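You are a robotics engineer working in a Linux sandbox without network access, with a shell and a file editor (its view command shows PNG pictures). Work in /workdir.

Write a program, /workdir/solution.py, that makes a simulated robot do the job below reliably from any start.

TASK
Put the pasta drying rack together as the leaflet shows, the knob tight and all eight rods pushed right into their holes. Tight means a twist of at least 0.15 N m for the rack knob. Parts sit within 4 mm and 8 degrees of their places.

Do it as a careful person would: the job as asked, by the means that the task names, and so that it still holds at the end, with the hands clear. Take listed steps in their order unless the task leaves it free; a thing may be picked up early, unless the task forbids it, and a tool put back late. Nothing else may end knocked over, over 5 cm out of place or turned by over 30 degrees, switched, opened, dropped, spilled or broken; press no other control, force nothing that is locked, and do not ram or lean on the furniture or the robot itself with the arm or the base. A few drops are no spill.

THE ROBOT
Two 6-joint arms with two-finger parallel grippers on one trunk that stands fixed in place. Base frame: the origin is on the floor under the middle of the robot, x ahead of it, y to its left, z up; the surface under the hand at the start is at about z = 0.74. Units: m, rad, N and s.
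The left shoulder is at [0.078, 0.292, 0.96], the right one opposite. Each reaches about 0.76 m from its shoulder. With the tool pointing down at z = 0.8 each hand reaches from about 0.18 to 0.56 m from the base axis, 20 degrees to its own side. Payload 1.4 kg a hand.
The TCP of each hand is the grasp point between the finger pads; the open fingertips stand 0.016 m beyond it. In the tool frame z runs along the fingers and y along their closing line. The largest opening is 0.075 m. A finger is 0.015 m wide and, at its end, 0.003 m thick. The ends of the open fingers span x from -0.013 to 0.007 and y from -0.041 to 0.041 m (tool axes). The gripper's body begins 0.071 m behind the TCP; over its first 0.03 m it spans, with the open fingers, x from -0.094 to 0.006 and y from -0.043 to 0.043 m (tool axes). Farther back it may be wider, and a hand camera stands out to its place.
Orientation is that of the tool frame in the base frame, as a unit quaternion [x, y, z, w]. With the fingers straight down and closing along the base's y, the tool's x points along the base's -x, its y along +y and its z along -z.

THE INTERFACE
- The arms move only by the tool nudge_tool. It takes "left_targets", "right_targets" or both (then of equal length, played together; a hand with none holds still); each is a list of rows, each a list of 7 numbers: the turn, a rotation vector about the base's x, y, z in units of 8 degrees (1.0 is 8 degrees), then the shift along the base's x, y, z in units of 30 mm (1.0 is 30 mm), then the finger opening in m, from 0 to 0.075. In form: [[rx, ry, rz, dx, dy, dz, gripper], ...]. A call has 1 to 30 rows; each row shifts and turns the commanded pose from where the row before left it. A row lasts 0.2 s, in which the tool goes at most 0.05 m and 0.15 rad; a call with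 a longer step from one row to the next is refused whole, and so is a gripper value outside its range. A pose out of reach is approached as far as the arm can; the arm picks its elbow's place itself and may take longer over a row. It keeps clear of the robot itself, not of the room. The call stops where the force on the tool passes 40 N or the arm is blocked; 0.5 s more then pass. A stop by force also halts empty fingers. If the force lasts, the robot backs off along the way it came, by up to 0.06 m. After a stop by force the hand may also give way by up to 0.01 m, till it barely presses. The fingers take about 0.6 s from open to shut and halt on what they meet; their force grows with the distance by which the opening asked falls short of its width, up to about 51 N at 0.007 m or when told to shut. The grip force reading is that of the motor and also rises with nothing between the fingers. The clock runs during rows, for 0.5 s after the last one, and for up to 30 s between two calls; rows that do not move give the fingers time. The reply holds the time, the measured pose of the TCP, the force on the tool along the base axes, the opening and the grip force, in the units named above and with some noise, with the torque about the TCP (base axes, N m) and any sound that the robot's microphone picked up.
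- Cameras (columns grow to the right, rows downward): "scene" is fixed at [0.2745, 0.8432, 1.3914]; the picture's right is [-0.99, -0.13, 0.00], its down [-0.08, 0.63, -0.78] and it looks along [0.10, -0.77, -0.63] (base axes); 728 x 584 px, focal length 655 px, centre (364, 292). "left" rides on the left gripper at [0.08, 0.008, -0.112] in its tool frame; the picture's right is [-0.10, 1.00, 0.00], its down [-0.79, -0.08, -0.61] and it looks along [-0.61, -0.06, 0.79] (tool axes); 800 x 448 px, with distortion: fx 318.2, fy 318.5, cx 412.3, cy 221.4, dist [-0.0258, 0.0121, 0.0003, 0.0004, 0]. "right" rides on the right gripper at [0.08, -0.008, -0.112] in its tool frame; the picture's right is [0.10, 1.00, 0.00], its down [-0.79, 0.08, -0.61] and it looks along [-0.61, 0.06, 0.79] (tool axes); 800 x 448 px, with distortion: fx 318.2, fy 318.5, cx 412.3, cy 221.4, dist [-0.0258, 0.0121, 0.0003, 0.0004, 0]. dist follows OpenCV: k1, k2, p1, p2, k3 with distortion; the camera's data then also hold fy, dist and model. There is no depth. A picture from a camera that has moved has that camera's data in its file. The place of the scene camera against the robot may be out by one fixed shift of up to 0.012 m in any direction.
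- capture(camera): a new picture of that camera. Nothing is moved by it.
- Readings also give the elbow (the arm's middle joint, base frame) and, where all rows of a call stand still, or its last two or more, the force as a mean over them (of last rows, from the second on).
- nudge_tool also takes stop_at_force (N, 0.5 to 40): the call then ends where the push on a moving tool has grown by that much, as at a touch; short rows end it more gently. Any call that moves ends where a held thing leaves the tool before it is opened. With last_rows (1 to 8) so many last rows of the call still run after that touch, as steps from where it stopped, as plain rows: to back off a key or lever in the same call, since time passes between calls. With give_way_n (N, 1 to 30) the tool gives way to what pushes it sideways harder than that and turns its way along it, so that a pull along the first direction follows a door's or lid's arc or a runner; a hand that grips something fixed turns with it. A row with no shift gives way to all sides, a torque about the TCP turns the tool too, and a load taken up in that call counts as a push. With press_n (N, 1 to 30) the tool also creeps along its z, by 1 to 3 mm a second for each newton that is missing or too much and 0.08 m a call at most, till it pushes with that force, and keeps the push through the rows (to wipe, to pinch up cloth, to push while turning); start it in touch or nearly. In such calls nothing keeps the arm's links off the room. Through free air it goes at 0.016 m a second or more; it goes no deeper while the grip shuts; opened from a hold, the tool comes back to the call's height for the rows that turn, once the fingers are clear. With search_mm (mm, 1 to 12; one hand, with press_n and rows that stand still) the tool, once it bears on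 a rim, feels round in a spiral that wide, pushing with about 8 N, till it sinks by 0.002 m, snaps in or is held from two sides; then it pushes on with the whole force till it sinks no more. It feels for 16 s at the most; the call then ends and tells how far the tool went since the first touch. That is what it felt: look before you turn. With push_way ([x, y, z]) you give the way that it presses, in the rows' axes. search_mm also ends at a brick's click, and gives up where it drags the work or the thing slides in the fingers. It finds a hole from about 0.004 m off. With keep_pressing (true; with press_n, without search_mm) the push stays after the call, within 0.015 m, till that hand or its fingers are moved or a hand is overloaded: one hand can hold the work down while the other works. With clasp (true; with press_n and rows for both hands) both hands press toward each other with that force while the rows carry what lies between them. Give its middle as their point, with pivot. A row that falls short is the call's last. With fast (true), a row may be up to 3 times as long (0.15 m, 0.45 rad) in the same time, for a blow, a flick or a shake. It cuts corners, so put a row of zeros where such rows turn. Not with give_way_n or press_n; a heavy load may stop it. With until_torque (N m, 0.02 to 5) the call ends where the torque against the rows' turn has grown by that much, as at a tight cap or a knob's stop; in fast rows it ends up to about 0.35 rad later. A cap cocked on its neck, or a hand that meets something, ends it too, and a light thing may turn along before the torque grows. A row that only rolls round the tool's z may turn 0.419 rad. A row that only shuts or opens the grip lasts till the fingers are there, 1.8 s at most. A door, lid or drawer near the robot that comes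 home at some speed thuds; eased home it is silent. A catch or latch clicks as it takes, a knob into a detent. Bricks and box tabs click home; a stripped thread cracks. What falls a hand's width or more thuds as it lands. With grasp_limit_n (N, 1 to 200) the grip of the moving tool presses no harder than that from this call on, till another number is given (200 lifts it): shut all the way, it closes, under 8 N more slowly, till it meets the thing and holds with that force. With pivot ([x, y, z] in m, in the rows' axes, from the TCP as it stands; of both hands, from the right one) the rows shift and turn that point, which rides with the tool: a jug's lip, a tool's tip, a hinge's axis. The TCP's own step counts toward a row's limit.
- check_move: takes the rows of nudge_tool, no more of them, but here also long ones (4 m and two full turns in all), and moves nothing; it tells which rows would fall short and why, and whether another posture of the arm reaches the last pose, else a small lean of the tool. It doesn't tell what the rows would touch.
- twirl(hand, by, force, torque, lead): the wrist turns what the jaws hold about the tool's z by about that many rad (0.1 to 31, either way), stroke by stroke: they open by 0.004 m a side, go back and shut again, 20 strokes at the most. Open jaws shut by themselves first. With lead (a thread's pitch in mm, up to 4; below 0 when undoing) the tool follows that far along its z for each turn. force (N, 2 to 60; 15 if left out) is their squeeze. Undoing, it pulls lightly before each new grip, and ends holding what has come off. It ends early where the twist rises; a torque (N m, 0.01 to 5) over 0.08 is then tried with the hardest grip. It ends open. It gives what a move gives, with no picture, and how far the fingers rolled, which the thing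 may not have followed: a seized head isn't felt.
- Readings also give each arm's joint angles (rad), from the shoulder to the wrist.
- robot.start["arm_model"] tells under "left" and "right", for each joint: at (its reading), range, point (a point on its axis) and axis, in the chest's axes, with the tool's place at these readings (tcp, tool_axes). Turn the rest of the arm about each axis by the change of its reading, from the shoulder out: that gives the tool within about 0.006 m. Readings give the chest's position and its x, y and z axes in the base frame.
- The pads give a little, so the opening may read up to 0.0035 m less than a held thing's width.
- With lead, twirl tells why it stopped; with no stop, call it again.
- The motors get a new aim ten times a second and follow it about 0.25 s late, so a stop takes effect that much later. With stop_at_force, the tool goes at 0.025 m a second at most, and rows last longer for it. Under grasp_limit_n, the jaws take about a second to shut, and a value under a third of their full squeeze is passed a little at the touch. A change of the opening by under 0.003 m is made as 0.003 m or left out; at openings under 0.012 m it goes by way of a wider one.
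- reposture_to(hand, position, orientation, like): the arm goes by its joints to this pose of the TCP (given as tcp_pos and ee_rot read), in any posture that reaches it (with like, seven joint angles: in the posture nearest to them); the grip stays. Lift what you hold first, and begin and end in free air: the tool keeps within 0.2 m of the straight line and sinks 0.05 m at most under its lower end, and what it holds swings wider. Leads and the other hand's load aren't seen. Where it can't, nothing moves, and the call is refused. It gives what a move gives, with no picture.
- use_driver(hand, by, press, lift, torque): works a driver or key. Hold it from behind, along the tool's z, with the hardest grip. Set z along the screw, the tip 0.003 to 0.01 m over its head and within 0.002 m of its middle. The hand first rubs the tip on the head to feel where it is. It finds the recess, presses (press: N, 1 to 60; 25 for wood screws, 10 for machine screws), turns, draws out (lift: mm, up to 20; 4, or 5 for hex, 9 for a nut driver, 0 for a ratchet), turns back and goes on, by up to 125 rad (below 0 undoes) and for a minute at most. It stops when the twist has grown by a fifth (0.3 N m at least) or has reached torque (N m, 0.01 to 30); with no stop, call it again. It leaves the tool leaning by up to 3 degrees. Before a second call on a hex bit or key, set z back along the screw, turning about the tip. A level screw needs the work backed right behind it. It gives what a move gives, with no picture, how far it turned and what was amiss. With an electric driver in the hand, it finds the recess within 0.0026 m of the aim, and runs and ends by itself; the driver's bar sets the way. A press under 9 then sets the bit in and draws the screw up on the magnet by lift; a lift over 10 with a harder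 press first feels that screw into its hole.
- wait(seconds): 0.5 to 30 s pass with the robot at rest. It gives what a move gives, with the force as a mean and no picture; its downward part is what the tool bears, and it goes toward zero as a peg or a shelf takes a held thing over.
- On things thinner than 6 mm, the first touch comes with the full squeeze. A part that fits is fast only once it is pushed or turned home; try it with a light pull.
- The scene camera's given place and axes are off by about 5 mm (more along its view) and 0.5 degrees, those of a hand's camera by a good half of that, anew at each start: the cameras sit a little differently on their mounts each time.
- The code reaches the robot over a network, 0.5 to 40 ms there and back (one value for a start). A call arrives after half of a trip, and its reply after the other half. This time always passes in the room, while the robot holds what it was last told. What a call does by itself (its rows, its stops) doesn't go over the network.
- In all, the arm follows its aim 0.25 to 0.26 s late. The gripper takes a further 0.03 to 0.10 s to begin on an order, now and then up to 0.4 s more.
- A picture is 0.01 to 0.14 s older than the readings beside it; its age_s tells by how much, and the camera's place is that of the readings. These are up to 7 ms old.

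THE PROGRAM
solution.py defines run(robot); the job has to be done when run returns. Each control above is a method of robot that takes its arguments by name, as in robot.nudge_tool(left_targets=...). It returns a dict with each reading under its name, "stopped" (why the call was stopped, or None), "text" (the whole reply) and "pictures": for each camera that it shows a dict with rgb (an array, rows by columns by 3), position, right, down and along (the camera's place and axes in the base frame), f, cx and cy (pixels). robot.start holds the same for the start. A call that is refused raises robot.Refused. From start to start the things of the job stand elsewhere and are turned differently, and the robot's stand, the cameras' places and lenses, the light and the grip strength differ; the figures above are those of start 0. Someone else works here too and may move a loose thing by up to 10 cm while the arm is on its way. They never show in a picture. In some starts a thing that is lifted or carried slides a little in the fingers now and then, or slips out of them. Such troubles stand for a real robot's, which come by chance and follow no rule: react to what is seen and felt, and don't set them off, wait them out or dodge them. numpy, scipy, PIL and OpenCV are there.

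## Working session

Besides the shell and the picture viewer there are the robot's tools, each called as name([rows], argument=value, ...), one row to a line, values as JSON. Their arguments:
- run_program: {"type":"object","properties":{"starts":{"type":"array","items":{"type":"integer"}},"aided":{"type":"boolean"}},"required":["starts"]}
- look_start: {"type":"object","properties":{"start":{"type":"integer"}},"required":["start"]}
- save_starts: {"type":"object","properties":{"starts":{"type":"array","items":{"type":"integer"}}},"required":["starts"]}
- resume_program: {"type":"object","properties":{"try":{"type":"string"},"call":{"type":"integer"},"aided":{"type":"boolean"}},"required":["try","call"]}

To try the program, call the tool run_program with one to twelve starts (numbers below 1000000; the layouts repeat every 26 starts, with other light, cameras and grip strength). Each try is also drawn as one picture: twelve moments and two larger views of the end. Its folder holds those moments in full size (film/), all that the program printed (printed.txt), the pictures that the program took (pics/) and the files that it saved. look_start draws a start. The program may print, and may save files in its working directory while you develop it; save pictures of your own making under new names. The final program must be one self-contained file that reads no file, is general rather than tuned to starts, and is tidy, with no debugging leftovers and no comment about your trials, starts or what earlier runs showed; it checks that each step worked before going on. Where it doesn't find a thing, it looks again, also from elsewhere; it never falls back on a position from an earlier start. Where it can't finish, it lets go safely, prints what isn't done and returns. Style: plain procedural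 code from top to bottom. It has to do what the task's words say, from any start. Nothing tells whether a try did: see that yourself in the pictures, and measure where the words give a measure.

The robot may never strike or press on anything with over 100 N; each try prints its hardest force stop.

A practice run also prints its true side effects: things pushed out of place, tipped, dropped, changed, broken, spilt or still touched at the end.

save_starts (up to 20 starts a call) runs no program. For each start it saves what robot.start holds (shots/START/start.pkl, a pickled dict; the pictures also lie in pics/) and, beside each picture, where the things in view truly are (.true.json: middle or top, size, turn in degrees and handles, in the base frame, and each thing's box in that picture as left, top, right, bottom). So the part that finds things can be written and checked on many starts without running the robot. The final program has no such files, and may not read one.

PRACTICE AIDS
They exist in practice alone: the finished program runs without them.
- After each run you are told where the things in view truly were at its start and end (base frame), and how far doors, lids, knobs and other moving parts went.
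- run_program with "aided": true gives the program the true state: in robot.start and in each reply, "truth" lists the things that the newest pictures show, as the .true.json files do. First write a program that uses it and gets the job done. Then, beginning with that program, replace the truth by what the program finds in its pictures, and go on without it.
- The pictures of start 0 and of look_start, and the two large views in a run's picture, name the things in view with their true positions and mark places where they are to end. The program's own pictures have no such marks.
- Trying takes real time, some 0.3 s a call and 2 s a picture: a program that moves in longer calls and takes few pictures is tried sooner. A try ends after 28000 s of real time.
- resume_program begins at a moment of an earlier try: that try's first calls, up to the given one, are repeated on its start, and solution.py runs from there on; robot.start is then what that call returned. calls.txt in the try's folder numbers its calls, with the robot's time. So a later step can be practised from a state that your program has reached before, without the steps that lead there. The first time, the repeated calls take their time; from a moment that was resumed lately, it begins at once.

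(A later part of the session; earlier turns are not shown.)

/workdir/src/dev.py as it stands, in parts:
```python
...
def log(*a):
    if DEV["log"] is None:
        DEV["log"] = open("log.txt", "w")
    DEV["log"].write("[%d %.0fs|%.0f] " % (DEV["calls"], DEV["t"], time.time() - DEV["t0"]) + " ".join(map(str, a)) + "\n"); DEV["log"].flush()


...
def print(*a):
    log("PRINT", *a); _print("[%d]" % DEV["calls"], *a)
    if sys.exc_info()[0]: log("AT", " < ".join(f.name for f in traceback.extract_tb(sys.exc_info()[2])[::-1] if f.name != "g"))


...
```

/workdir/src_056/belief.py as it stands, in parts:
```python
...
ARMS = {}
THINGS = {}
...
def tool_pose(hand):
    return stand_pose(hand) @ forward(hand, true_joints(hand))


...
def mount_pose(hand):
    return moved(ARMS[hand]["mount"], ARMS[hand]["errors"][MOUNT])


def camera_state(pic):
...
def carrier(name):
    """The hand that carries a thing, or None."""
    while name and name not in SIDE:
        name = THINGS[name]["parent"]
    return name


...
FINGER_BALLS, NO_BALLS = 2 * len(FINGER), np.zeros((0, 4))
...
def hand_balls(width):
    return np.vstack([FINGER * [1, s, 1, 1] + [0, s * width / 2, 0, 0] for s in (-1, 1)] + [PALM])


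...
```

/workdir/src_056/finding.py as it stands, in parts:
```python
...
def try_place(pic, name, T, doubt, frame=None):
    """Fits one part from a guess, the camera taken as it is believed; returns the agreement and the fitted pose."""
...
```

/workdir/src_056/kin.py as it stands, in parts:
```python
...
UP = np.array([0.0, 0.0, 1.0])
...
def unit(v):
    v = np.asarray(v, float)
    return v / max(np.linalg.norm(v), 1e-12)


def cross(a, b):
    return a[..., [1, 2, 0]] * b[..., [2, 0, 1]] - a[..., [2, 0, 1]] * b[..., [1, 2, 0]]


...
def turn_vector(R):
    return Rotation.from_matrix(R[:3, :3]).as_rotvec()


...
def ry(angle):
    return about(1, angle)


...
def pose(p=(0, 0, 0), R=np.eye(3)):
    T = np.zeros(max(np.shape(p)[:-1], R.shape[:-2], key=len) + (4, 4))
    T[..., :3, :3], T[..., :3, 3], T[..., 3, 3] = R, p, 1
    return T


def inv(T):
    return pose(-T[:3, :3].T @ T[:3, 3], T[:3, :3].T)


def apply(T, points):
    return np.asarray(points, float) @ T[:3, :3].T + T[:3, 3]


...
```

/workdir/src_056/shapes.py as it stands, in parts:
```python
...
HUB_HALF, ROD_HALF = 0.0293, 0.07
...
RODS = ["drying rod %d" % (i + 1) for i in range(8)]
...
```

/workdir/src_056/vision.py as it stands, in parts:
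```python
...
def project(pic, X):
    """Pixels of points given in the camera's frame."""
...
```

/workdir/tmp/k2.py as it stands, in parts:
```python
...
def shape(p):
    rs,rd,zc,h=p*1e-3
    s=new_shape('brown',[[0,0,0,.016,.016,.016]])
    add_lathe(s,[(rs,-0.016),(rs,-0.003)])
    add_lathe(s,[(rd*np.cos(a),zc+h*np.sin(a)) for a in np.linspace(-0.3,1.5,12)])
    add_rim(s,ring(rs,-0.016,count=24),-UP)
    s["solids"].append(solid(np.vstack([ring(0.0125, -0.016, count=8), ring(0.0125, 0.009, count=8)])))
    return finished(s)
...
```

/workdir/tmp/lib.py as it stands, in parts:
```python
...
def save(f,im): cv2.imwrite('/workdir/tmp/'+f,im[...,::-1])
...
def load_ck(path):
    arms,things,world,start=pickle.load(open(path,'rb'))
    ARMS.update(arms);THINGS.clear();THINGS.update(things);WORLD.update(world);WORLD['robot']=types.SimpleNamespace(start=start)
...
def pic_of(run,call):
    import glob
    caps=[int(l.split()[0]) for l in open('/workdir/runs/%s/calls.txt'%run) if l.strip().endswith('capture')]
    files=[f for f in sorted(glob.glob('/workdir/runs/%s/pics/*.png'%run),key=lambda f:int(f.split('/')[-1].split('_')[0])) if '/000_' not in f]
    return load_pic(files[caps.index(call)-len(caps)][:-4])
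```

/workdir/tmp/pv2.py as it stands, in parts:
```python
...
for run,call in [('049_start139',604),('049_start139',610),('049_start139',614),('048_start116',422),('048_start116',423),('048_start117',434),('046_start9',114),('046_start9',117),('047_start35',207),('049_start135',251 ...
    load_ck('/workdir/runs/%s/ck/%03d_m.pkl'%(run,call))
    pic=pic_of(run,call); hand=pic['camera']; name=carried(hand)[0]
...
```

```bash
cd /workdir; cat > tmp/g283.py <<'E'
exec(open('/workdir/tmp/lib.py').read())
for call in (441,453,459):
    load_ck('/workdir/runs/058_start283/ck/%d_m.pkl'%call)
    pic=pic_of('058_start283',call); name=RODS[2]; tool=tool_pose('left')
    print(call, (THINGS[name]['T'][:3,3]*1e3).round(1), np.degrees(turn_vector(THINGS[name]['T'])).round(1))
    for x,z,angle in [(0,0,a) for a in np.arange(-0.45,0.46,0.075)]+[(0.006,0,0),(-0.006,0,0),(0,0.006,0)]:
        guess = tool @ pose([x, 0, z], ry(angle)) @ THINGS[name]["T"]
        agreed, T = try_place(pic, name, guess, [0.004, 0.0004, 0.004, 0.004, 0.07, 0.004], tool)
        H=inv(tool)@T
        print('  ',x,z,round(angle,2),round(agreed,2),(H[:3,3]*1e3).round(1),np.degrees(turn_vector(H)).round(1))
E
OMP_NUM_THREADS=1 python3 tmp/g283.py; grep -h "search_in_hand" runs/04[0-9]*/log.txt runs/05*/log.txt | wc -l; grep -c "search_in_hand" runs/04[0-9]*/log.txt runs/05*/log.txt | grep -v ":0"
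```

```text
441 [-21.3  -0.1  15.4] [ -0.  -70.   -0.2]
   0 0 -0.45 0.27 [-30.8  -0.1   3.9] [ -0.  -94.   -0.2]
   0 0 -0.38 0.35 [-29.3  -0.1   4.5] [ -0.1 -87.3  -0.3]
   0 0 -0.3 0.35 [-28.8  -0.1   7.2] [ -0.1 -84.3  -0.3]
   0 0 -0.22 0.36 [-28.2  -0.   10.4] [ -0.1 -81.2  -0.3]
   0 0 -0.15 0.39 [-25.1   0.1  13. ] [ -0.1 -73.7  -0.3]
   0 0 -0.07 0.55 [-20.3   0.2  22.1] [ -0.2 -63.2  -0.3]
   0 0 0.0 0.76 [-16.6   0.1  25.9] [ -0.2 -57.8  -0.3]
   0 0 0.08 0.76 [-16.3   0.1  26. ] [ -0.2 -57.4  -0.2]
   0 0 0.15 0.74 [-16.1   0.   26. ] [ -0.1 -57.3  -0.2]
   0 0 0.23 0.75 [-15.8  -0.   26.2] [ -0.1 -56.9  -0.2]
   0 0 0.3 0.74 [-15.5  -0.   26.3] [ -0.  -56.6  -0.2]
   0 0 0.38 0.79 [-15.4  -0.1  26.5] [ -0.  -56.3  -0.2]
   0 0 0.45 0.75 [-15.4  -0.1  26.5] [  0.  -56.2  -0.1]
   0.006 0 0 0.44 [-7.8  0.  20.7] [ -0.2 -58.   -0.3]
   -0.006 0 0 0.73 [-17.1   0.1  26.1] [ -0.2 -58.2  -0.3]
   0 0.006 0 0.75 [-16.7   0.1  26.3] [ -0.2 -57.7  -0.3]
453 [-21.5   2.4  16. ] [ -2.1 -68.9  -2.1]
   0 0 -0.45 0.3 [-28.8   2.   -0.7] [ -1.6 -95.3  -2.7]
   0 0 -0.38 0.32 [-28.4   2.   -0.1] [ -1.6 -93.8  -2.6]
   0 0 -0.3 0.29 [-28.3   2.    0.1] [ -1.6 -92.2  -2.5]
   0 0 -0.22 0.48 [-27.6   2.2  -1.9] [ -1.6 -87.1  -2.3]
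   0 0 -0.15 0.37 [-26.7   2.4  11.7] [ -1.9 -77.2  -2.3]
   0 0 -0.07 0.61 [-22.1   2.8  15. ] [ -2.1 -68.4  -2.1]
   0 0 0.0 0.65 [-21.6   2.8  15. ] [ -2.  -67.7  -2. ]
   0 0 0.08 0.65 [-21.3   2.7  15.2] [ -2.  -67.2  -2. ]
   0 0 0.15 0.67 [-21.    2.7  15.4] [ -1.9 -66.7  -1.9]
   0 0 0.23 0.66 [-20.7   2.6  15.5] [ -1.9 -66.2  -1.9]
   0 0 0.3 0.31 [-20.    2.2  16.7] [ -2.1 -61.5  -1.9]
   0 0 0.38 0.4 [-14.7   2.8  24.7] [ -2.3 -50.   -1.6]
   0 0 0.45 0.42 [-10.    2.4  24.3] [ -2.3 -45.8  -1.6]
   0.006 0 0 0.41 [-19.2   2.5  14.7] [ -2.1 -68.3  -2.1]
   -0.006 0 0 0.44 [-23.4   2.7  16.1] [ -2.  -68.5  -2. ]
   0 0.006 0 0.61 [-22.1   2.6  16.3] [ -2.  -67.9  -2. ]
459 [-21.1   2.   17.3] [ -1.7 -66.5  -1.2]
   0 0 -0.45 0.33 [-29.8   1.6   0.7] [ -1.5 -93.6  -1.7]
   0 0 -0.38 0.37 [-28.8   1.6   0.5] [ -1.5 -89.3  -1.6]
   0 0 -0.3 0.43 [-27.1   1.7  -0.1] [ -1.5 -84.4  -1.4]
   0 0 -0.22 0.44 [-26.4   1.7  -0. ] [ -1.4 -82.9  -1.3]
   0 0 -0.15 0.42 [-26.2   1.7   7.8] [ -1.6 -78.3  -1.3]
   0 0 -0.07 0.48 [-22.5   1.9  16.7] [ -1.7 -68.4  -1.2]
   0 0 0.0 0.68 [-20.3   2.   18.1] [ -1.7 -64.9  -1.1]
   0 0 0.08 0.57 [-20.7   1.9  19.3] [ -1.7 -64.5  -1.1]
   0 0 0.15 0.37 [-19.2   1.8  17.7] [ -1.8 -61.1  -1.1]
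   0 0 0.23 0.53 [-21.    1.9  18.4] [ -1.7 -59.6  -1. ]
   0 0 0.3 0.51 [-20.8   1.9  18.4] [ -1.7 -59.2  -1. ]
   0 0 0.38 0.49 [-12.4   2.   25.4] [ -1.8 -47.6  -0.8]
   0 0 0.45 0.49 [-12.   2.  26.] [ -1.8 -45.2  -0.8]
   0.006 0 0 0.68 [-19.9   2.1  17.7] [ -1.7 -64.7  -1.1]
   -0.006 0 0 0.45 [-25.2   2.1  20.8] [ -1.8 -62.1  -1.1]
   0 0.006 0 0.61 [-21.2   1.7  20.3] [ -1.7 -65.2  -1.1]
630
runs/041_start0/log.txt:3
runs/042_start3/log.txt:3
runs/044_start13/log.txt:1
runs/044_start31/log.txt:1
runs/044_start45/log.txt:2
runs/044_start46/log.txt:1
runs/045_start13/log.txt:3
runs/045_start15/log.txt:29
runs/045_start19/log.txt:2
runs/045_start20/log.txt:13
runs/045_start21/log.txt:3
runs/045_start5/log.txt:9
runs/045_start6/log.txt:1
runs/045_start8/log.txt:3
runs/046_start14/log.txt:1
runs/046_start17/log.txt:1
runs/046_start5/log.txt:12
runs/046_start9/log.txt:2
runs/047_start26/log.txt:4
runs/047_start27/log.txt:18
runs/047_start29/log.txt:10
runs/047_start35/log.txt:14
runs/047_start48/log.txt:8
runs/047_start49/log.txt:11
runs/047_start50/log.txt:18
runs/047_start51/log.txt:8
runs/047_start57/log.txt:7
runs/047_start59/log.txt:93
runs/047_start71/log.txt:17
runs/048_start108/log.txt:9
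runs/048_start110/log.txt:9
runs/048_start112/log.txt:5
runs/048_start114/log.txt:11
runs/048_start115/log.txt:7
runs/048_start116/log.txt:23
runs/048_start117/log.txt:10
runs/048_start118/log.txt:10
runs/048_start28/log.txt:5
runs/048_start50/log.txt:14
runs/048_start59/log.txt:20
runs/049_start119/log.txt:12
runs/049_start120/log.txt:7
runs/049_start121/log.txt:8
runs/049_start122/log.txt:9
runs/049_start124/log.txt:12
runs/049_start125/log.txt:4
runs/049_start131/log.txt:14
runs/049_start132/log.txt:9
runs/049_start133/log.txt:21
runs/049_start135/log.txt:4
runs/049_start139/log.txt:5
runs/049_start149/log.txt:12
runs/050_start139/log.txt:3
runs/058_start263/log.txt:6
runs/058_start264/log.txt:16
runs/058_start269/log.txt:16
runs/058_start270/log.txt:7
runs/058_start272/log.txt:4
runs/058_start274/log.txt:3
runs/058_start275/log.txt:3
runs/058_start279/log.txt:8
runs/058_start280/log.txt:21
runs/058_start283/log.txt:5
```

```bash
cd /workdir; grep -H -B1 "search_in_hand (np.True\|search_in_hand (True" runs/04[4-9]*/log.txt runs/05*/log.txt | cut -c1-200 | head -60; ls runs | sed 's/_start.*//' | uniq -c | tail -16; for r in 045 046 047 048 049 058; do ls -d runs/${r}_*/ck 2>/dev/null | wc -l; ls runs/${r}_*/truth.jsonl 2>/dev/null | wc -l; done; df -h /workdir | tail -1
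```

```text
runs/044_start13/log.txt-[47 77s|143]   see right LO 0.72/1.4 KN 0.92/1.3 SP 0.97/1.7 UP 0.99/1.0 | 
runs/044_start13/log.txt:[47 77s|144]   search_in_hand (True, '[-29.5  -0.3  33.2] [  -0.6 -138.    -0. ]')
--
runs/044_start31/log.txt-[21 36s|78]   see right UP 0.73/0.5 LO 0.94/0.5 SP 0.86/0.5 RE 0.89/0.5 | 
runs/044_start31/log.txt:[21 36s|79]   search_in_hand (True, '[-36.4   0.4  20.5] [  -0.3 -159.5    0.7]')
--
runs/044_start45/log.txt-[37 69s|131]   see right LO 0.67/0.9 UP 0.99/0.2 KN 0.93/0.2 r8 0.70/0.4 | 
runs/044_start45/log.txt:[37 69s|132]   search_in_hand (True, '[-28.5  -0.3  31.4] [   0.2 -140.9   -0.2]')
--
runs/044_start46/log.txt-[49 73s|135]   see left LO 0.54/0.1 RE 0.95/0.8 GR 0.95/1.1 UP 0.98/1.5 | 
runs/044_start46/log.txt:[49 73s|136]   search_in_hand (True, '[-30.2   0.5  32.9] [   0.6 -141.5    0.2]')
--
runs/045_start15/log.txt-[65 98s|239]   see left LO 0.42/0.1 RE 0.90/1.6 GR 0.88/1.6 UP 0.94/2.0 | 
runs/045_start15/log.txt:[65 98s|239]   search_in_hand (True, '[-29.8  -0.5  30.4] [   0.2 -141.4   -0.4]')
--
runs/045_start15/log.txt-[214 254s|493]   see left SP 0.65/0.6 PO 0.85/1.0 RE 0.97/1.1 r5 0.83/1.8 KN 0.95/1.8 | SP [-0.5 -2.  88.9] [0.  0.  0.1]
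runs/045_start15/log.txt:[214 254s|493]   search_in_hand (True, '[-1.   0.2  4.2] [  -0.3 -129.9   -0. ]')
--
runs/045_start15/log.txt-[416 613s|1154]   see left r4 0.33/0.4 r3 0.87/0.9 r2 0.85/0.9 r1 0.79/0.9 | 
runs/045_start15/log.txt:[416 613s|1154]   search_in_hand (True, '[-18.1  -0.1  20.2] [  0.3 -58.    0.1]')
--
runs/045_start19/log.txt-[238 299s|542]   see right SP 0.69/0.6 GR 0.89/0.7 KN 0.99/0.6 r5 0.81/0.7 | 
runs/045_start19/log.txt:[238 299s|543]   search_in_hand (True, '[ 0.4  0.  -5.6] [  -0.3 -153.4   -1.4]')
--
runs/045_start20/log.txt-[445 640s|1183]   see left r8 0.24/0.0 RE 0.22/0.6 PO 0.56/0.6 LO 0.98/0.6 UP 0.97/0.5 r1 0.57/0.3 | r8 [ -0.9  -3.1 -26.8]
runs/045_start20/log.txt:[445 640s|1183]   search_in_hand (True, '[-14.7  -3.5  23.2] [ -2.  -46.1  -0.9]')
--
runs/045_start21/log.txt-[186 216s|433]   see left SP 0.73/0.5 PO 0.80/0.7 RE 0.98/0.6 r8 0.89/0.5 r7 0.69/0.5 GR 0.92/0.6 | SP [-1.4  4.6 87.1] [-0.1  0.   0.4]
runs/045_start21/log.txt:[186 216s|434]   search_in_hand (True, '[ 0.4 -0.5  1.4] [  -0.7 -133.3    1.2]')
--
runs/045_start21/log.txt-[189 221s|442]   see left SP 0.75/0.2 PO 0.84/0.1 RE 0.94/0.1 r8 0.88/0.1 r7 0.62/0.1 GR 0.92/0.1 | SP [-2.7  5.7 87.2] [-0.3 -0.6  0.4]
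runs/045_start21/log.txt:[189 221s|442]   search_in_hand (True, '[ 1.  -1.  -0.8] [   0.8 -136.6   -0.3]')
--
runs/046_start17/log.txt-[74 110s|334]   see left UP 0.53/0.0 LO 0.99/0.1 PO 0.83/0.1 GR 0.93/0.3 RE 0.95/0.5 | UP [-1.2 -1.  34.9] [ 0.   0.2 -0.2]
runs/046_start17/log.txt:[74 110s|336]   search_in_hand (np.True_, '[-33.8   0.1  24.5] [  -0.3 -154.5    0.2]')
--
runs/047_start27/log.txt-[254 302s|538]   see right KN 0.69/0.2 RE 0.94/0.3 SP 0.84/0.3 GR 0.82/0.3 r1 0.86/0.3 r2 0.86/0.3 r3 0.77/0.4 | KN [-0.5  0.6 13. ] [-0.3  0.9 -0. ]
runs/047_start27/log.txt:[254 302s|539]   search_in_hand (np.True_, '[ 2.9 -0.4  0.7] [  -0.1 -126.2    0.3]')
--
runs/047_start35/log.txt-[207 241s|405]   see right RE 0.33/0.0 PO 0.80/0.9 r8 0.88/0.4 r7 0.87/0.4 r6 0.89/0.4 | RE [ -0.6   0.3 107.1] [0.3 0.4 0.2]
runs/047_start35/log.txt:[207 241s|406]   search_in_hand (np.True_, '[5.8 0.3 4.6] [  -0.3 -136.7    0. ]')
--
runs/047_start48/log.txt-[435 662s|1233]   see left r3 0.30/0.0 RE 0.78/1.0 PO 0.67/0.7 r8 0.82/1.3 r4 0.85/1.1 LO 0.98/0.4 | r3 [  2.7  -3.1 -27.6]
runs/047_start48/log.txt:[435 662s|1234]   search_in_hand (np.True_, '[-19.6   0.1  20.4] [  0.1 -58.3   0.1]')
--
runs/047_start48/log.txt-[490 737s|1342]   see left r2 0.37/0.0 GR 0.76/0.6 PO 0.74/0.6 r8 0.61/0.6 r3 0.79/0.5 LO 0.78/0.6 | r2 [ -3.4  -4.  -26.9]
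runs/047_start48/log.txt:[490 737s|1342]   search_in_hand (np.True_, '[-21.2   0.   19.2] [  0.  -61.9   0.1]')
--
runs/047_start50/log.txt-[54 83s|177]   see right LO 0.67/2.2 GR 0.93/2.1 PO 0.87/1.7 UP 0.96/2.1 | 
runs/047_start50/log.txt:[54 83s|178]   search_in_hand (np.True_, '[-37.6   2.3  25.6] [   0.6 -154.9    0.3]')
--
runs/047_start59/log.txt-[49 79s|163]   see left UP 0.67/0.5 PO 0.90/0.9 LO 0.89/1.2 r2 0.85/0.8 | 
runs/047_start59/log.txt:[49 79s|164]   search_in_hand (np.True_, '[-37.5   0.2  21.9] [  -0.7 -159.4   -0. ]')
--
runs/048_start110/log.txt-[517 783s|1517]   see left r5 0.56/0.1 PO 0.84/0.6 LO 0.96/0.6 UP 0.95/0.6 | 
runs/048_start110/log.txt:[517 783s|1517]   search_in_hand (np.True_, '[-13.9   0.2  12.7] [ -0.1 -69.9   0.1]')
--
runs/048_start112/log.txt-[38 56s|129]   see right SP 0.72/1.8 RE 0.89/0.8 GR 0.87/0.9 LO 0.98/1.1 | 
runs/048_start112/log.txt:[38 56s|129]   search_in_hand (np.True_, '[1.4 0.8 1.2] [  -0.8 -136.3    0.6]')
--
      1 042
      1 043
     12 044
     12 045
     12 046
     12 047
     12 048
     12 049
      1 050
     12 051
     12 052
      1 053
      1 054
     12 056
      1 057
     12 058
12
12
12
0
12
0
12
0
12
0
12
12
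/dev/vda        252G   22G   60G  27% /
```

```bash
cd /workdir; cat src/looking.py; grep -n "ROD \|NUDGE" runs/058_start280/log.txt | tail -40 | cut -c1-150
```

```text
# ---------------------------------------------------------------- looking

OVERVIEWS = [(0.30, 0.23, 1.0, -8, 4), (0.40, 0.24, 0.98, -45, 12), (0.36, 0.30, 0.96, 22, 6), (0.44, 0.14, 0.99, -25, 22),
             (0.29, 0.15, 0.95, -55, -4), (0.33, 0.40, 0.96, -15, -2)]
AGREES, ABSENT = 0.62, 0.35


def picture(camera):
    return develop(WORLD["robot"].capture(camera=camera)["pictures"][camera], camera)


def overview_pose(hand, index):
    x, y, z, heading, lean = OVERVIEWS[index]
    return pose([x, y * SIDE[hand], z], tool_axes(np.radians(heading) * SIDE[hand], np.radians(lean)))


def search_missing(pic, fallen=False):
    """Enters the parts that are not known and that this picture shows."""
    before = known()
    if len(WORLD["rests"]) < 2:
        search_rests(pic)
    search(pic, [name for name in missing() if name not in RODS], fallen)
    for rod in [name for name in missing() if name in RODS and len(WORLD["rests"]) == 2]:
        search(pic, [rod], fallen, 0.8)
    if len(known()) > len(before):
        measure(pic, [name for name in known() if name not in before])


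def tell_bars_apart(pic, evidence):
    """From straight above the two bars look alike; slanting views show which has its notch upward.

    Adds this picture's to the evidence that they are named rightly, and swaps them where it falls below zero."""
    if LOWER in THINGS and UPPER in THINGS:
        places, poses = {name: THINGS.pop(name) for name in (LOWER, UPPER)}, {}
        for name, other in ((LOWER, UPPER), (UPPER, LOWER)):
            scores = [try_place(pic, bar, places[name]["T"], [0.002, 0.002, 0.001, 0.005, 0.005, 0.01])[0] for bar in (name, other)]
            evidence += (scores[0] - scores[1]) * (max(scores) > 0.7)
            poses[other] = places[name]["T"]
        THINGS.update(places)
        if evidence < 0:
            for name, T in poses.items():
                enter(name, T)
    return abs(evidence)


def survey():
    """Finds the table, the leaflet and all parts afresh, and learns how the arms and cameras truly stand.

    A part counts as sure once a second picture shows it too; until then, a picture that does not show it has it looked for again."""
    for name in known():
        forget(name)
    WORLD["rests"], pic = [], picture("scene")
    leaflets, edges, evidence, sure = [find_leaflet(pic)], [find_table_edge(pic)], 0.0, set(RODS)
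    WORLD["leaflet"] = leaflets[0][1]
    search_missing(pic)
    for index in range(len(OVERVIEWS)):
        for hand in SIDE:
            if index > 2:
                travel(OTHER[hand], overview_pose(OTHER[hand], 0))
            travel(hand, overview_pose(hand, index))
            pic = picture(hand)
            aim_camera(pic, known())
            scores = measure(pic, known())
            agreeing = {name for name in scores if scores[name] > 0.75}
            if len(agreeing) >= 2:
                sure |= agreeing
                for name in [name for name in scores if name not in sure and scores[name] < AGREES]:
                    forget(name)
                search_missing(pic)
                evidence = tell_bars_apart(pic, evidence)
        pic = picture("scene")
        measure(pic, known())
        search_missing(pic)
        if index < 2:
            leaflets.append(find_leaflet(pic))
            edges.append(find_table_edge(pic))
            WORLD["leaflet"] = max(leaflets, key=lambda found: found[0])[1]
        if index >= 1 and not missing() and sure == set(SHAPES):
            break
    if missing():
        raise Setback("not found: %s" % ", ".join(missing()))
    for rest, rods in zip(WORLD["rests"], (RODS[:4], RODS[4:])):
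        rest[:2, 3] = np.mean([where(rod)[:2, 3] for rod in rods], 0)
    places = np.array([where(name)[:3, 3] for name in known()])
    WORLD["table"] = min(max(edges)[1], places[:, 0].min()), places[:, 1].min() - 0.06, places[:, 1].max() + 0.06


def compare(pic, names, others=3):
    """Measures the named things in a picture, with a few near them that steady the camera's pose; returns how well they agree."""
    eye = camera_state(pic)[0][:3, 3]
    rest = sorted(view_of(pic, [name for name in known() if name not in names]), key=lambda name: np.linalg.norm(where(name)[:3, 3] - eye))
    scores = measure(pic, list(names) + rest[:others], AGREES)
    return [scores.get(name, 0.0) for name in names]


def look(camera, names):
    return compare(picture(camera), names)


def viewing_pose(hand, point, heading, lean, distance, angle):
    """The tool's pose from which its camera sees a point at a distance, so many degrees off the fingers' direction."""
    R = tool_axes(heading, np.radians(lean))
    sight = np.array([-np.sin(np.radians(angle)), 0, np.cos(np.radians(angle))])
    return pose(point - R @ (ARMS[hand]["mount"][:3, 3] + distance * sight), R)


def seen_from(hand, q, names, point):
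    """How much of the named things' edges near a point the hand's camera would see from these joint angles."""
    now, ARMS[hand]["q"] = ARMS[hand]["q"], readings_for(hand, q)
    views = view_of(dict(WORLD["robot"].start["pictures"][hand], camera=hand), names)
    ARMS[hand]["q"] = now
    return [views[name]["weight"] @ np.exp(-np.linalg.norm(apply(where(name), views[name]["X"]) - point, axis=1) / 0.08)
            if name in views else 0.0 for name in names]


def watch(hand, names, point, coming=(), anew=False):
    """Takes a hand to where its camera has a good view of the named things near a point, across the other camera's view or, anew, its own.

    The other arm may yet go to the joint angles in coming."""
    tilts = (25, 40, 55) if point[2] < TABLE + 0.1 else (55, 70)
    views = list(product((0, 25, -25, 50, -50, 75, -75), tilts, (0.2, 0.24, 0.3, 0.38)))
    poses = np.array([viewing_pose(hand, point, bearing(hand, point) + np.radians(swing), lean, distance, 17) for swing, lean, distance in views])
    Q, room = joints_for(hand, poses)
    gap = gaps(hand, Q, OPEN, obstacles(carried(hand)), load_balls(hand), [true_joints(OTHER[hand]), *coming])
    other_sight = unit(camera_state({"camera": hand if anew else OTHER[hand]})[0][:3, 3] - point)
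    options = []
    for i in np.flatnonzero((room > 0.08) & (gap > 0.02)):
        repeat = abs(unit(apply(poses[i], ARMS[hand]["mount"][:3, 3]) - point) @ other_sight)
        options.append((4 * views[i][2] + (5 if anew else 1.5) * repeat + 0.25 * np.abs(Q[i] - ARMS[hand]["q"]).max(), i))
    if not options:
        raise Setback("the %s hand finds no place to look from" % hand)
    best = min((cost - np.log(np.add(seen_from(hand, Q[i], names, point), 1)).sum(), i) for cost, i in sorted(options)[:25])[1]
    ARMS[hand]["opening"] = ARMS[hand]["opening"] if carried(hand) else OPEN
    travel(hand, poses[best])
658:      ROD g+089 lat +0.2 sag 3.4 out +1.5 true -4.4 -3 r 81.1
659:      ROD g+179 lat -1.1 sag 3.1 out +0.1 true -3.4 -4 r 81.0
660:      ROD g-091 lat -0.4 sag 2.9 out +0.3 true -2.4 -2 r 81.0
661:      ROD g-001 lat -1.7 sag 3.8 out -0.3 true -2.4 -2 r 81.0
662:      ROD r+046 lat +0.5 sag 3.9 out +0.3 true +0.7 +1 r 81.3
663:      ROD r+136 lat +0.5 sag 3.9 out -0.1 true +1.4 +1 r 80.7
664:      ROD r-134 lat -2.4 sag 3.8 out +0.7 true -2.1 -2 r 81.3
665:      ROD r-044 lat -0.8 sag 4.7 out -0.9 true -2.1 -2 r 81.3
675:      ROD g+090 lat +0.0 sag 3.4 out +1.6 true -4.4 -3 r 81.1
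676:      ROD g+180 lat -2.0 sag 3.6 out +0.7 true -3.4 -4 r 81.0
677:      ROD g-090 lat -1.0 sag 2.5 out +0.0 true -2.4 -2 r 81.0
678:      ROD g-000 lat -0.4 sag 3.7 out +0.3 true -2.4 -2 r 81.0
679:      ROD r+046 lat +0.9 sag 4.0 out -0.1 true +0.7 +1 r 81.3
680:      ROD r+136 lat +0.9 sag 4.2 out -0.0 true +1.4 +1 r 80.7
681:      ROD r-134 lat -2.5 sag 3.8 out +0.1 true -2.1 -2 r 81.3
682:      ROD r-044 lat -2.0 sag 4.1 out +0.9 true -2.1 -2 r 81.3
683:[612 896s|1540] NUDGE g-090 right push ccw +1 in tool [-0.73 -0.43  0.53] lean 36 way 9.2
689:[621 910s|1552] NUDGE r-134 right push ccw +1 in tool [-0.1  -0.99  0.1 ] lean 42 way 11.8
695:[629 920s|1562] NUDGE r-044 right push ccw +1 in tool [-0.86  0.11  0.49] lean 30 way 10.8
702:[638 932s|1572] NUDGE g+180 left push ccw +1 in tool [-0.59 -0.61  0.53] lean 42 way 11.1
718:      ROD g+090 lat +0.2 sag 3.1 out +1.9 true -4.4 -3 r 81.1
719:      ROD g-180 lat +0.0 sag 3.7 out +0.8 true -0.4 -1 r 81.0
720:      ROD g-090 lat -0.8 sag 2.7 out +0.0 true -1.4 -2 r 81.0
721:      ROD g+000 lat -0.7 sag 3.8 out +0.3 true -2.4 -2 r 81.0
722:      ROD r+046 lat +1.0 sag 4.1 out -0.1 true +0.7 +1 r 81.3
723:      ROD r+136 lat +0.9 sag 4.2 out -0.1 true +1.4 +1 r 80.7
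724:      ROD r-134 lat -0.7 sag 3.8 out +0.0 true -0.7 -1 r 81.3
725:      ROD r-044 lat +0.6 sag 4.0 out +0.8 true +0.7 +1 r 81.3
```

```bash
cd /workdir; cat > tmp/slide_set.py <<'E'
exec(open('/workdir/tmp/lib.py').read())
import glob,re,os
part=int(sys.argv[1]); out=[]
runs=sorted(glob.glob('/workdir/runs/04[789]_*')+glob.glob('/workdir/runs/058_*'))[part::2]
for r in runs:
    L=open(r+'/log.txt').read().split('\n'); run=os.path.basename(r); seen=set()
    for a,b in zip(L,L[1:]):
        m=re.match(r'\[(\d+) .*see (left|right) r(\d) ([\d.]+)/',a)
        if m and 'search_in_hand' in b:
            call,hand,k,score=int(m[1]),m[2],int(m[3]),float(m[4]); name=RODS[k-1]
            try:
                load_ck(r+'/ck/%03d_m.pkl'%call); pic=pic_of(run,call)
            except Exception as e:
                print(run,call,'skip',repr(e)[:50]); continue
            if carrier(name)!=hand: continue
            tool=tool_pose(hand); res=[]
            for x,z,angle in [(0,0,a) for a in (0,0.15,-0.15,0.3,-0.3)]+[(0.006,0,0),(-0.006,0,0),(0,0.006,0)]:
                guess = tool @ pose([x, 0, z], ry(angle)) @ THINGS[name]["T"]
                agreed, T = try_place(pic, name, guess, [0.004, 0.0004, 0.004, 0.004, 0.07, 0.004], tool)
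                D=inv(tool)@T@inv(THINGS[name]['T']); tip=apply(inv(tool)@T,ROD_HALF*UP)-apply(THINGS[name]['T'],ROD_HALF*UP)
                res.append((agreed,np.degrees(turn_vector(D))[1],np.linalg.norm(tip)*1e3))
            res=np.array(res); near=res[res[:,2]<5]; far=res[res[:,2]>=5]
            f=far[far[:,0].argmax()] if len(far) else np.zeros(3)
            print(run,call,hand,'r%d'%k,'score %.2f near %.2f far %.2f ang %.0f tip %.0f'%(score,near[:,0].max() if len(near) else 0,*f),'True' in b,flush=True)
E
(OMP_NUM_THREADS=1 timeout 560 python3 tmp/slide_set.py 0 > tmp/ss0.txt 2>&1 & OMP_NUM_THREADS=1 timeout 560 python3 tmp/slide_set.py 1 > tmp/ss1.txt 2>&1; wait); wc -l tmp/ss?.txt; cat tmp/ss?.txt | awk '$10>$6-0.02 || /True/' 
```

```text
  247 tmp/ss0.txt
  203 tmp/ss1.txt
  450 total
047_start59 969 left r1 score 0.64 near 0.60 far 0.63 ang 1 tip 6 False
047_start59 1029 right r2 score 0.59 near 0.71 far 0.65 ang 4 tip 6 False
048_start115 545 left r2 score 0.58 near 0.61 far 0.63 ang 18 tip 32 False
048_start115 546 left r2 score 0.65 near 0.65 far 0.70 ang 16 tip 29 False
048_start117 434 right r8 score 0.19 near 0.00 far 0.75 ang 19 tip 31 False
048_start117 440 right r8 score 0.30 near 0.00 far 0.80 ang 20 tip 33 True
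048_start117 594 left r1 score 0.31 near 0.00 far 0.87 ang 17 tip 30 True
049_start119 517 left r3 score 0.33 near 0.00 far 0.83 ang 8 tip 14 True
049_start124 553 left r5 score 0.66 near 0.64 far 0.65 ang 2 tip 6 False
049_start124 557 left r5 score 0.65 near 0.65 far 0.64 ang -0 tip 6 False
049_start131 622 right r5 score 0.73 near 0.73 far 0.74 ang 3 tip 5 False
049_start139 604 left r1 score 0.25 near 0.27 far 0.30 ang 3 tip 9 False
049_start139 605 left r1 score 0.23 near 0.28 far 0.30 ang 4 tip 9 False
049_start139 610 left r1 score 0.21 near 0.24 far 0.28 ang 4 tip 12 False
049_start139 614 left r1 score 0.19 near 0.19 far 0.31 ang 23 tip 33 False
058_start283 441 left r3 score 0.65 near 0.00 far 0.76 ang 12 tip 26 False
047_start48 435 left r3 score 0.30 near 0.00 far 0.72 ang 11 tip 19 True
047_start48 490 left r2 score 0.37 near 0.00 far 0.80 ang 8 tip 13 True
048_start110 517 left r5 score 0.56 near 0.70 far 0.87 ang 0 tip 9 True
048_start116 422 left r3 score 0.22 near 0.00 far 0.57 ang 21 tip 36 False
048_start116 423 left r3 score 0.26 near 0.34 far 0.59 ang 21 tip 36 False
048_start116 428 left r3 score 0.27 near 0.31 far 0.82 ang 24 tip 40 True
048_start28 372 right r4 score 0.69 near 0.70 far 0.67 ang 4 tip 8 False
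048_start28 438 right r2 score 0.31 near 0.00 far 0.82 ang 17 tip 31 True
048_start59 438 left r3 score 0.56 near 0.70 far 0.42 ang -5 tip 8 True
049_start120 491 right r6 score 0.74 near 0.73 far 0.73 ang 3 tip 5 False
049_start122 500 right r6 score 0.63 near 0.64 far 0.62 ang -1 tip 7 False
049_start135 613 left r1 score 0.67 near 0.68 far 0.68 ang 0 tip 5 False
058_start280 375 left r8 score 0.57 near 0.59 far 0.56 ang -2 tip 6 False
058_start280 376 left r8 score 0.57 near 0.59 far 0.56 ang -2 tip 6 False
058_start280 381 left r8 score 0.61 near 0.62 far 0.60 ang -2 tip 6 False
058_start280 438 left r7 score 0.58 near 0.62 far 0.57 ang -2 tip 5 False
058_start280 439 left r7 score 0.58 near 0.60 far 0.56 ang -2 tip 5 False
058_start280 499 right r2 score 0.71 near 0.71 far 0.75 ang 3 tip 5 False
058_start280 501 left r6 score 0.51 near 0.53 far 0.52 ang -1 tip 7 False
058_start280 561 left r5 score 0.53 near 0.57 far 0.52 ang -3 tip 9 False
058_start280 577 left r5 score 0.40 near 0.42 far 0.49 ang 18 tip 31 False
058_start280 581 left r5 score 0.45 near 0.47 far 0.54 ang 17 tip 28 False
```

```bash
cd /workdir; sed -n 706,718p runs/058_start280/log.txt | cut -c1-220; ls runs/058_start280/ov | tail -8
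```

```text
[645 943s|1581]     tip short 2.5 along 1.6 up -0.5
[646 944s|1582]     tip short -0.8 along -0.3 up 0.1
[647 945s|1584]     tip short 8.7 along 0.2 up 0.4
[648 947s|1585] STEP
[649 947s|1586]   see scene LO 0.95/0.1 UP 0.81/0.1 PO 0.81/0.1 RE 0.92/0.1 GR 0.94/0.1 KN 0.91/0.1 r1 0.76/0.2 r2 0.79/0.5 r3 0.91/0.1 r4 0.91/0.0 r5 0.89/1.8 r6 0.91/0.1 r7 0.84/0.5 r8 0.85/1.1 | 
[649 947s|1586]   see scene  | 
[649 947s|1586] INSPECT
[651 949s|1589]   see left r2 0.84/1.1 r3 0.74/1.0 r4 0.82/1.6 r5 0.49/0.2 r6 0.79/0.9 r7 0.84/1.4 r8 0.84/1.2 RE 0.86/0.2 GR 0.84/0.2 PO 0.72/0.2 KN 0.76/0.2 UP 0.88/0.3 LO 0.94/0.3 | 
[654 958s|1596]   see right r1 0.77/1.0 r2 0.80/2.3 r3 0.85/2.6 r4 0.84/1.1 r6 0.90/1.4 r7 0.84/1.2 r8 0.82/0.9 RE 0.89/0.3 GR 0.92/0.2 PO 0.84/0.3 KN 0.96/0.3 UP 0.97/0.3 LO 0.97/0.3 | 
[655 958s|1597]   see scene r1 0.84/0.2 r7 0.83/0.8 UP 0.90/0.0 | 
[658 965s|1604]   see left r5 0.78/0.9 RE 0.87/0.1 GR 0.85/0.1 r3 0.70/0.1 r2 0.84/0.1 KN 0.85/0.1 | 
[658 965s|1604]   check_rods 
      ROD g+090 lat +0.2 sag 3.1 out +1.9 true -4.4 -3 r 81.1
624_right.jpg
632_right.jpg
642_left.jpg
649_scene.jpg
651_left.jpg
654_right.jpg
655_scene.jpg
658_left.jpg
```

```bash
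cd /workdir; grep -n -A22 "def gripper_solids" src/*.py | cut -c1-220; python3 - <<'E'
import cv2,glob
exec(open('/workdir/tmp/lib.py').read())
load_ck('/workdir/runs/058_start284/ck/203_m.pkl')
pic=pic_of('058_start284',203)
im=np.clip(255*(pic['rgb']/255.)**0.55,0,255).astype(np.uint8).copy(); im=cv2.resize(im,None,fx=1.8,fy=1.8,interpolation=cv2.INTER_CUBIC)
C=inv(mount_pose('right'))
for b in hand_balls(ARMS['right']['width'])[:FINGER_BALLS+9]:
    P=apply(C,b[:3]); s=unit(P); a=unit(np.cross(s,[0,1,0])); c=np.cross(s,a)
    ring_=P+b[3]*np.array([np.cos(t)*a+np.sin(t)*c for t in np.linspace(0,2*np.pi,30)])
    cv2.polylines(im,[np.round(project(pic,ring_)*1.8).astype(np.int32)],True,(255,255,0),1,cv2.LINE_AA)
save('m.png',im)
E
```

```text
src/shapes.py:147:def gripper_solids(width):
src/shapes.py-148-    """What the fingers and the gripper's body can hide, in the tool frame."""
src/shapes.py-149-    finger = [(-0.007, 0, 0.016), (0.006, 0, 0.016), (-0.007, 0.003, 0.016), (0.006, 0.003, 0.016),
src/shapes.py-150-              (0.007, 0, -0.068), (-0.074, 0, -0.068), (0.007, 0.03, -0.068), (-0.074, 0.03, -0.068)]
src/shapes.py-151-    bodies = [solid([(x, s * (width / 2 + y), z) for x, y, z in finger]) for s in (-1, 1)]
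src/shapes.py-152-    return np.array(bodies + [solid([(x, y, z) for x in (-0.096, 0.007) for y in (-0.046, 0.046) for z in (-0.062, -0.105)])])
src/shapes.py-153-
src/shapes.py-154-
src/shapes.py-155-LOWER, UPPER, POST, RED, SPACER, GREEN, KNOB = ("lower foot bar", "upper foot bar", "rack post", "red hub",
src/shapes.py-156-                                                "white spacer", "green hub", "rack knob")
src/shapes.py-157-RODS = ["drying rod %d" % (i + 1) for i in range(8)]
src/shapes.py-158-SHAPES = {LOWER: bar_shape(True), UPPER: bar_shape(False), POST: post_shape(), RED: hub_shape("red", 0.0083),
src/shapes.py-159-          SPACER: spacer_shape(), GREEN: hub_shape("green", 0.0059), KNOB: knob_shape(), **dict.fromkeys(RODS, rod_shape())}
```

View /workdir/tmp/m.png

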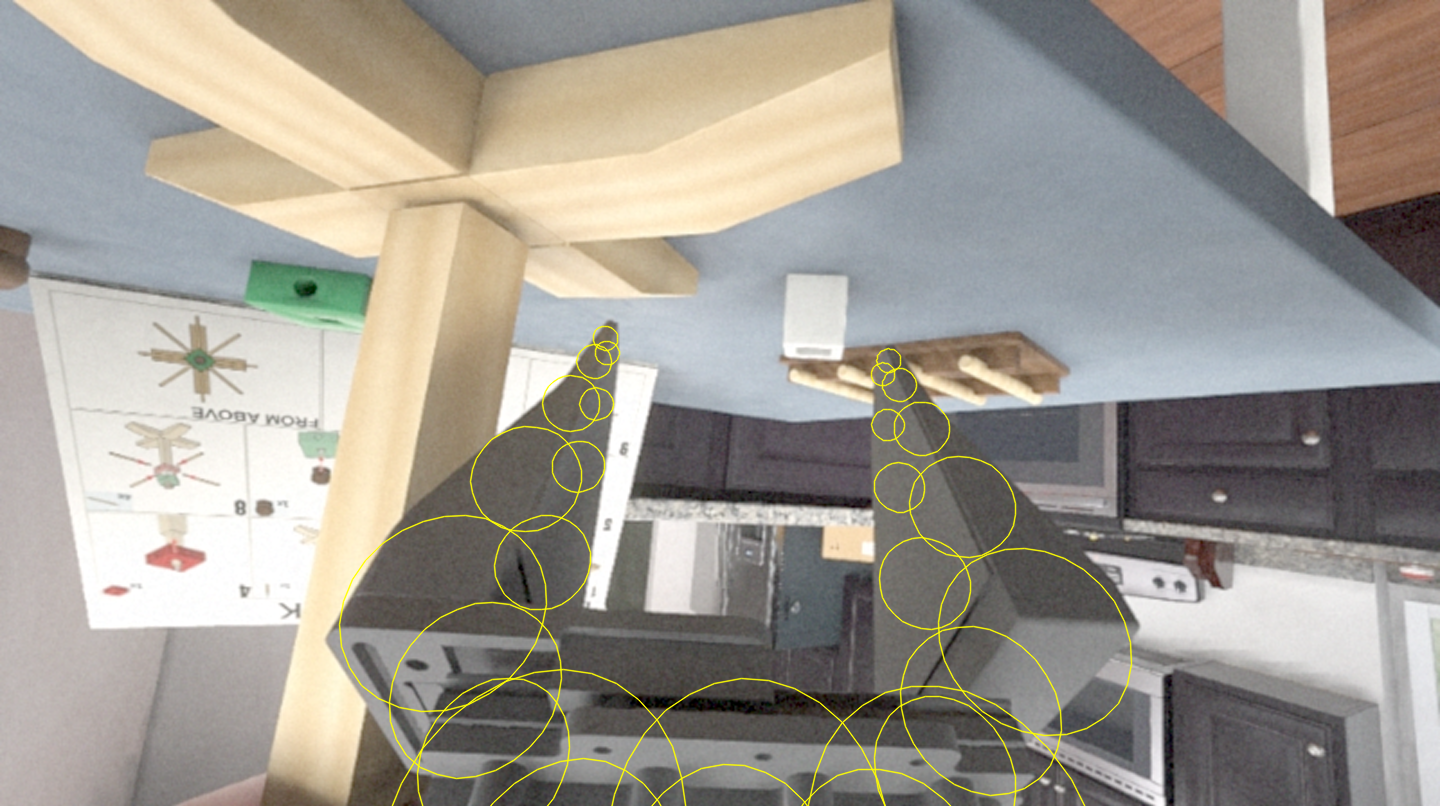

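```bash
cd /workdir; cat > tmp/gb.py <<'E'
exec(open('/workdir/tmp/lib.py').read())
def balls_on(run,call,hand,zoom=2.0,size=(700,500)):
    load_ck('/workdir/runs/%s/ck/%03d_m.pkl'%(run,call))
    pic=pic_of(run,call)
    im=np.clip(255*(pic['rgb']/255.)**0.55,0,255).astype(np.uint8).copy(); im=cv2.resize(im,None,fx=zoom,fy=zoom,interpolation=cv2.INTER_CUBIC)
    C=inv(camera_state(pic)[0])@tool_pose(hand)
    for b in hand_balls(ARMS[hand]['width'])[:FINGER_BALLS+11]:
        P=apply(C,b[:3]); s=unit(P); a=unit(np.cross(s,[0,1,0])); c=np.cross(s,a)
        ring_=P+b[3]*np.array([np.cos(t)*a+np.sin(t)*c for t in np.linspace(0,2*np.pi,30)])
        cv2.polylines(im,[np.round(project(pic,ring_)*zoom).astype(np.int32)],True,(255,255,0),1,cv2.LINE_AA)
    u,v=(project(pic,apply(C,[-0.04,0,-0.06]))*zoom).astype(int)
    im=cv2.copyMakeBorder(im,900,900,900,900,0); u=np.clip(u,-300,im.shape[1]-1500); v=np.clip(v,-300,im.shape[0]-1500)
    return im[v+900-size[1]//2:v+900+size[1]//2,u+900-size[0]//2:u+900+size[0]//2]
ims=[balls_on('058_start284',193,'right',2.5),balls_on('058_start284',204,'right',4.5),balls_on('058_start284',160,'left',2.5),balls_on('058_start284',195,'right',4.5)]
save('m.png',np.vstack([np.hstack(ims[:2]),np.hstack(ims[2:])]))
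E
python3 tmp/gb.py
```

```text
(no output)
```

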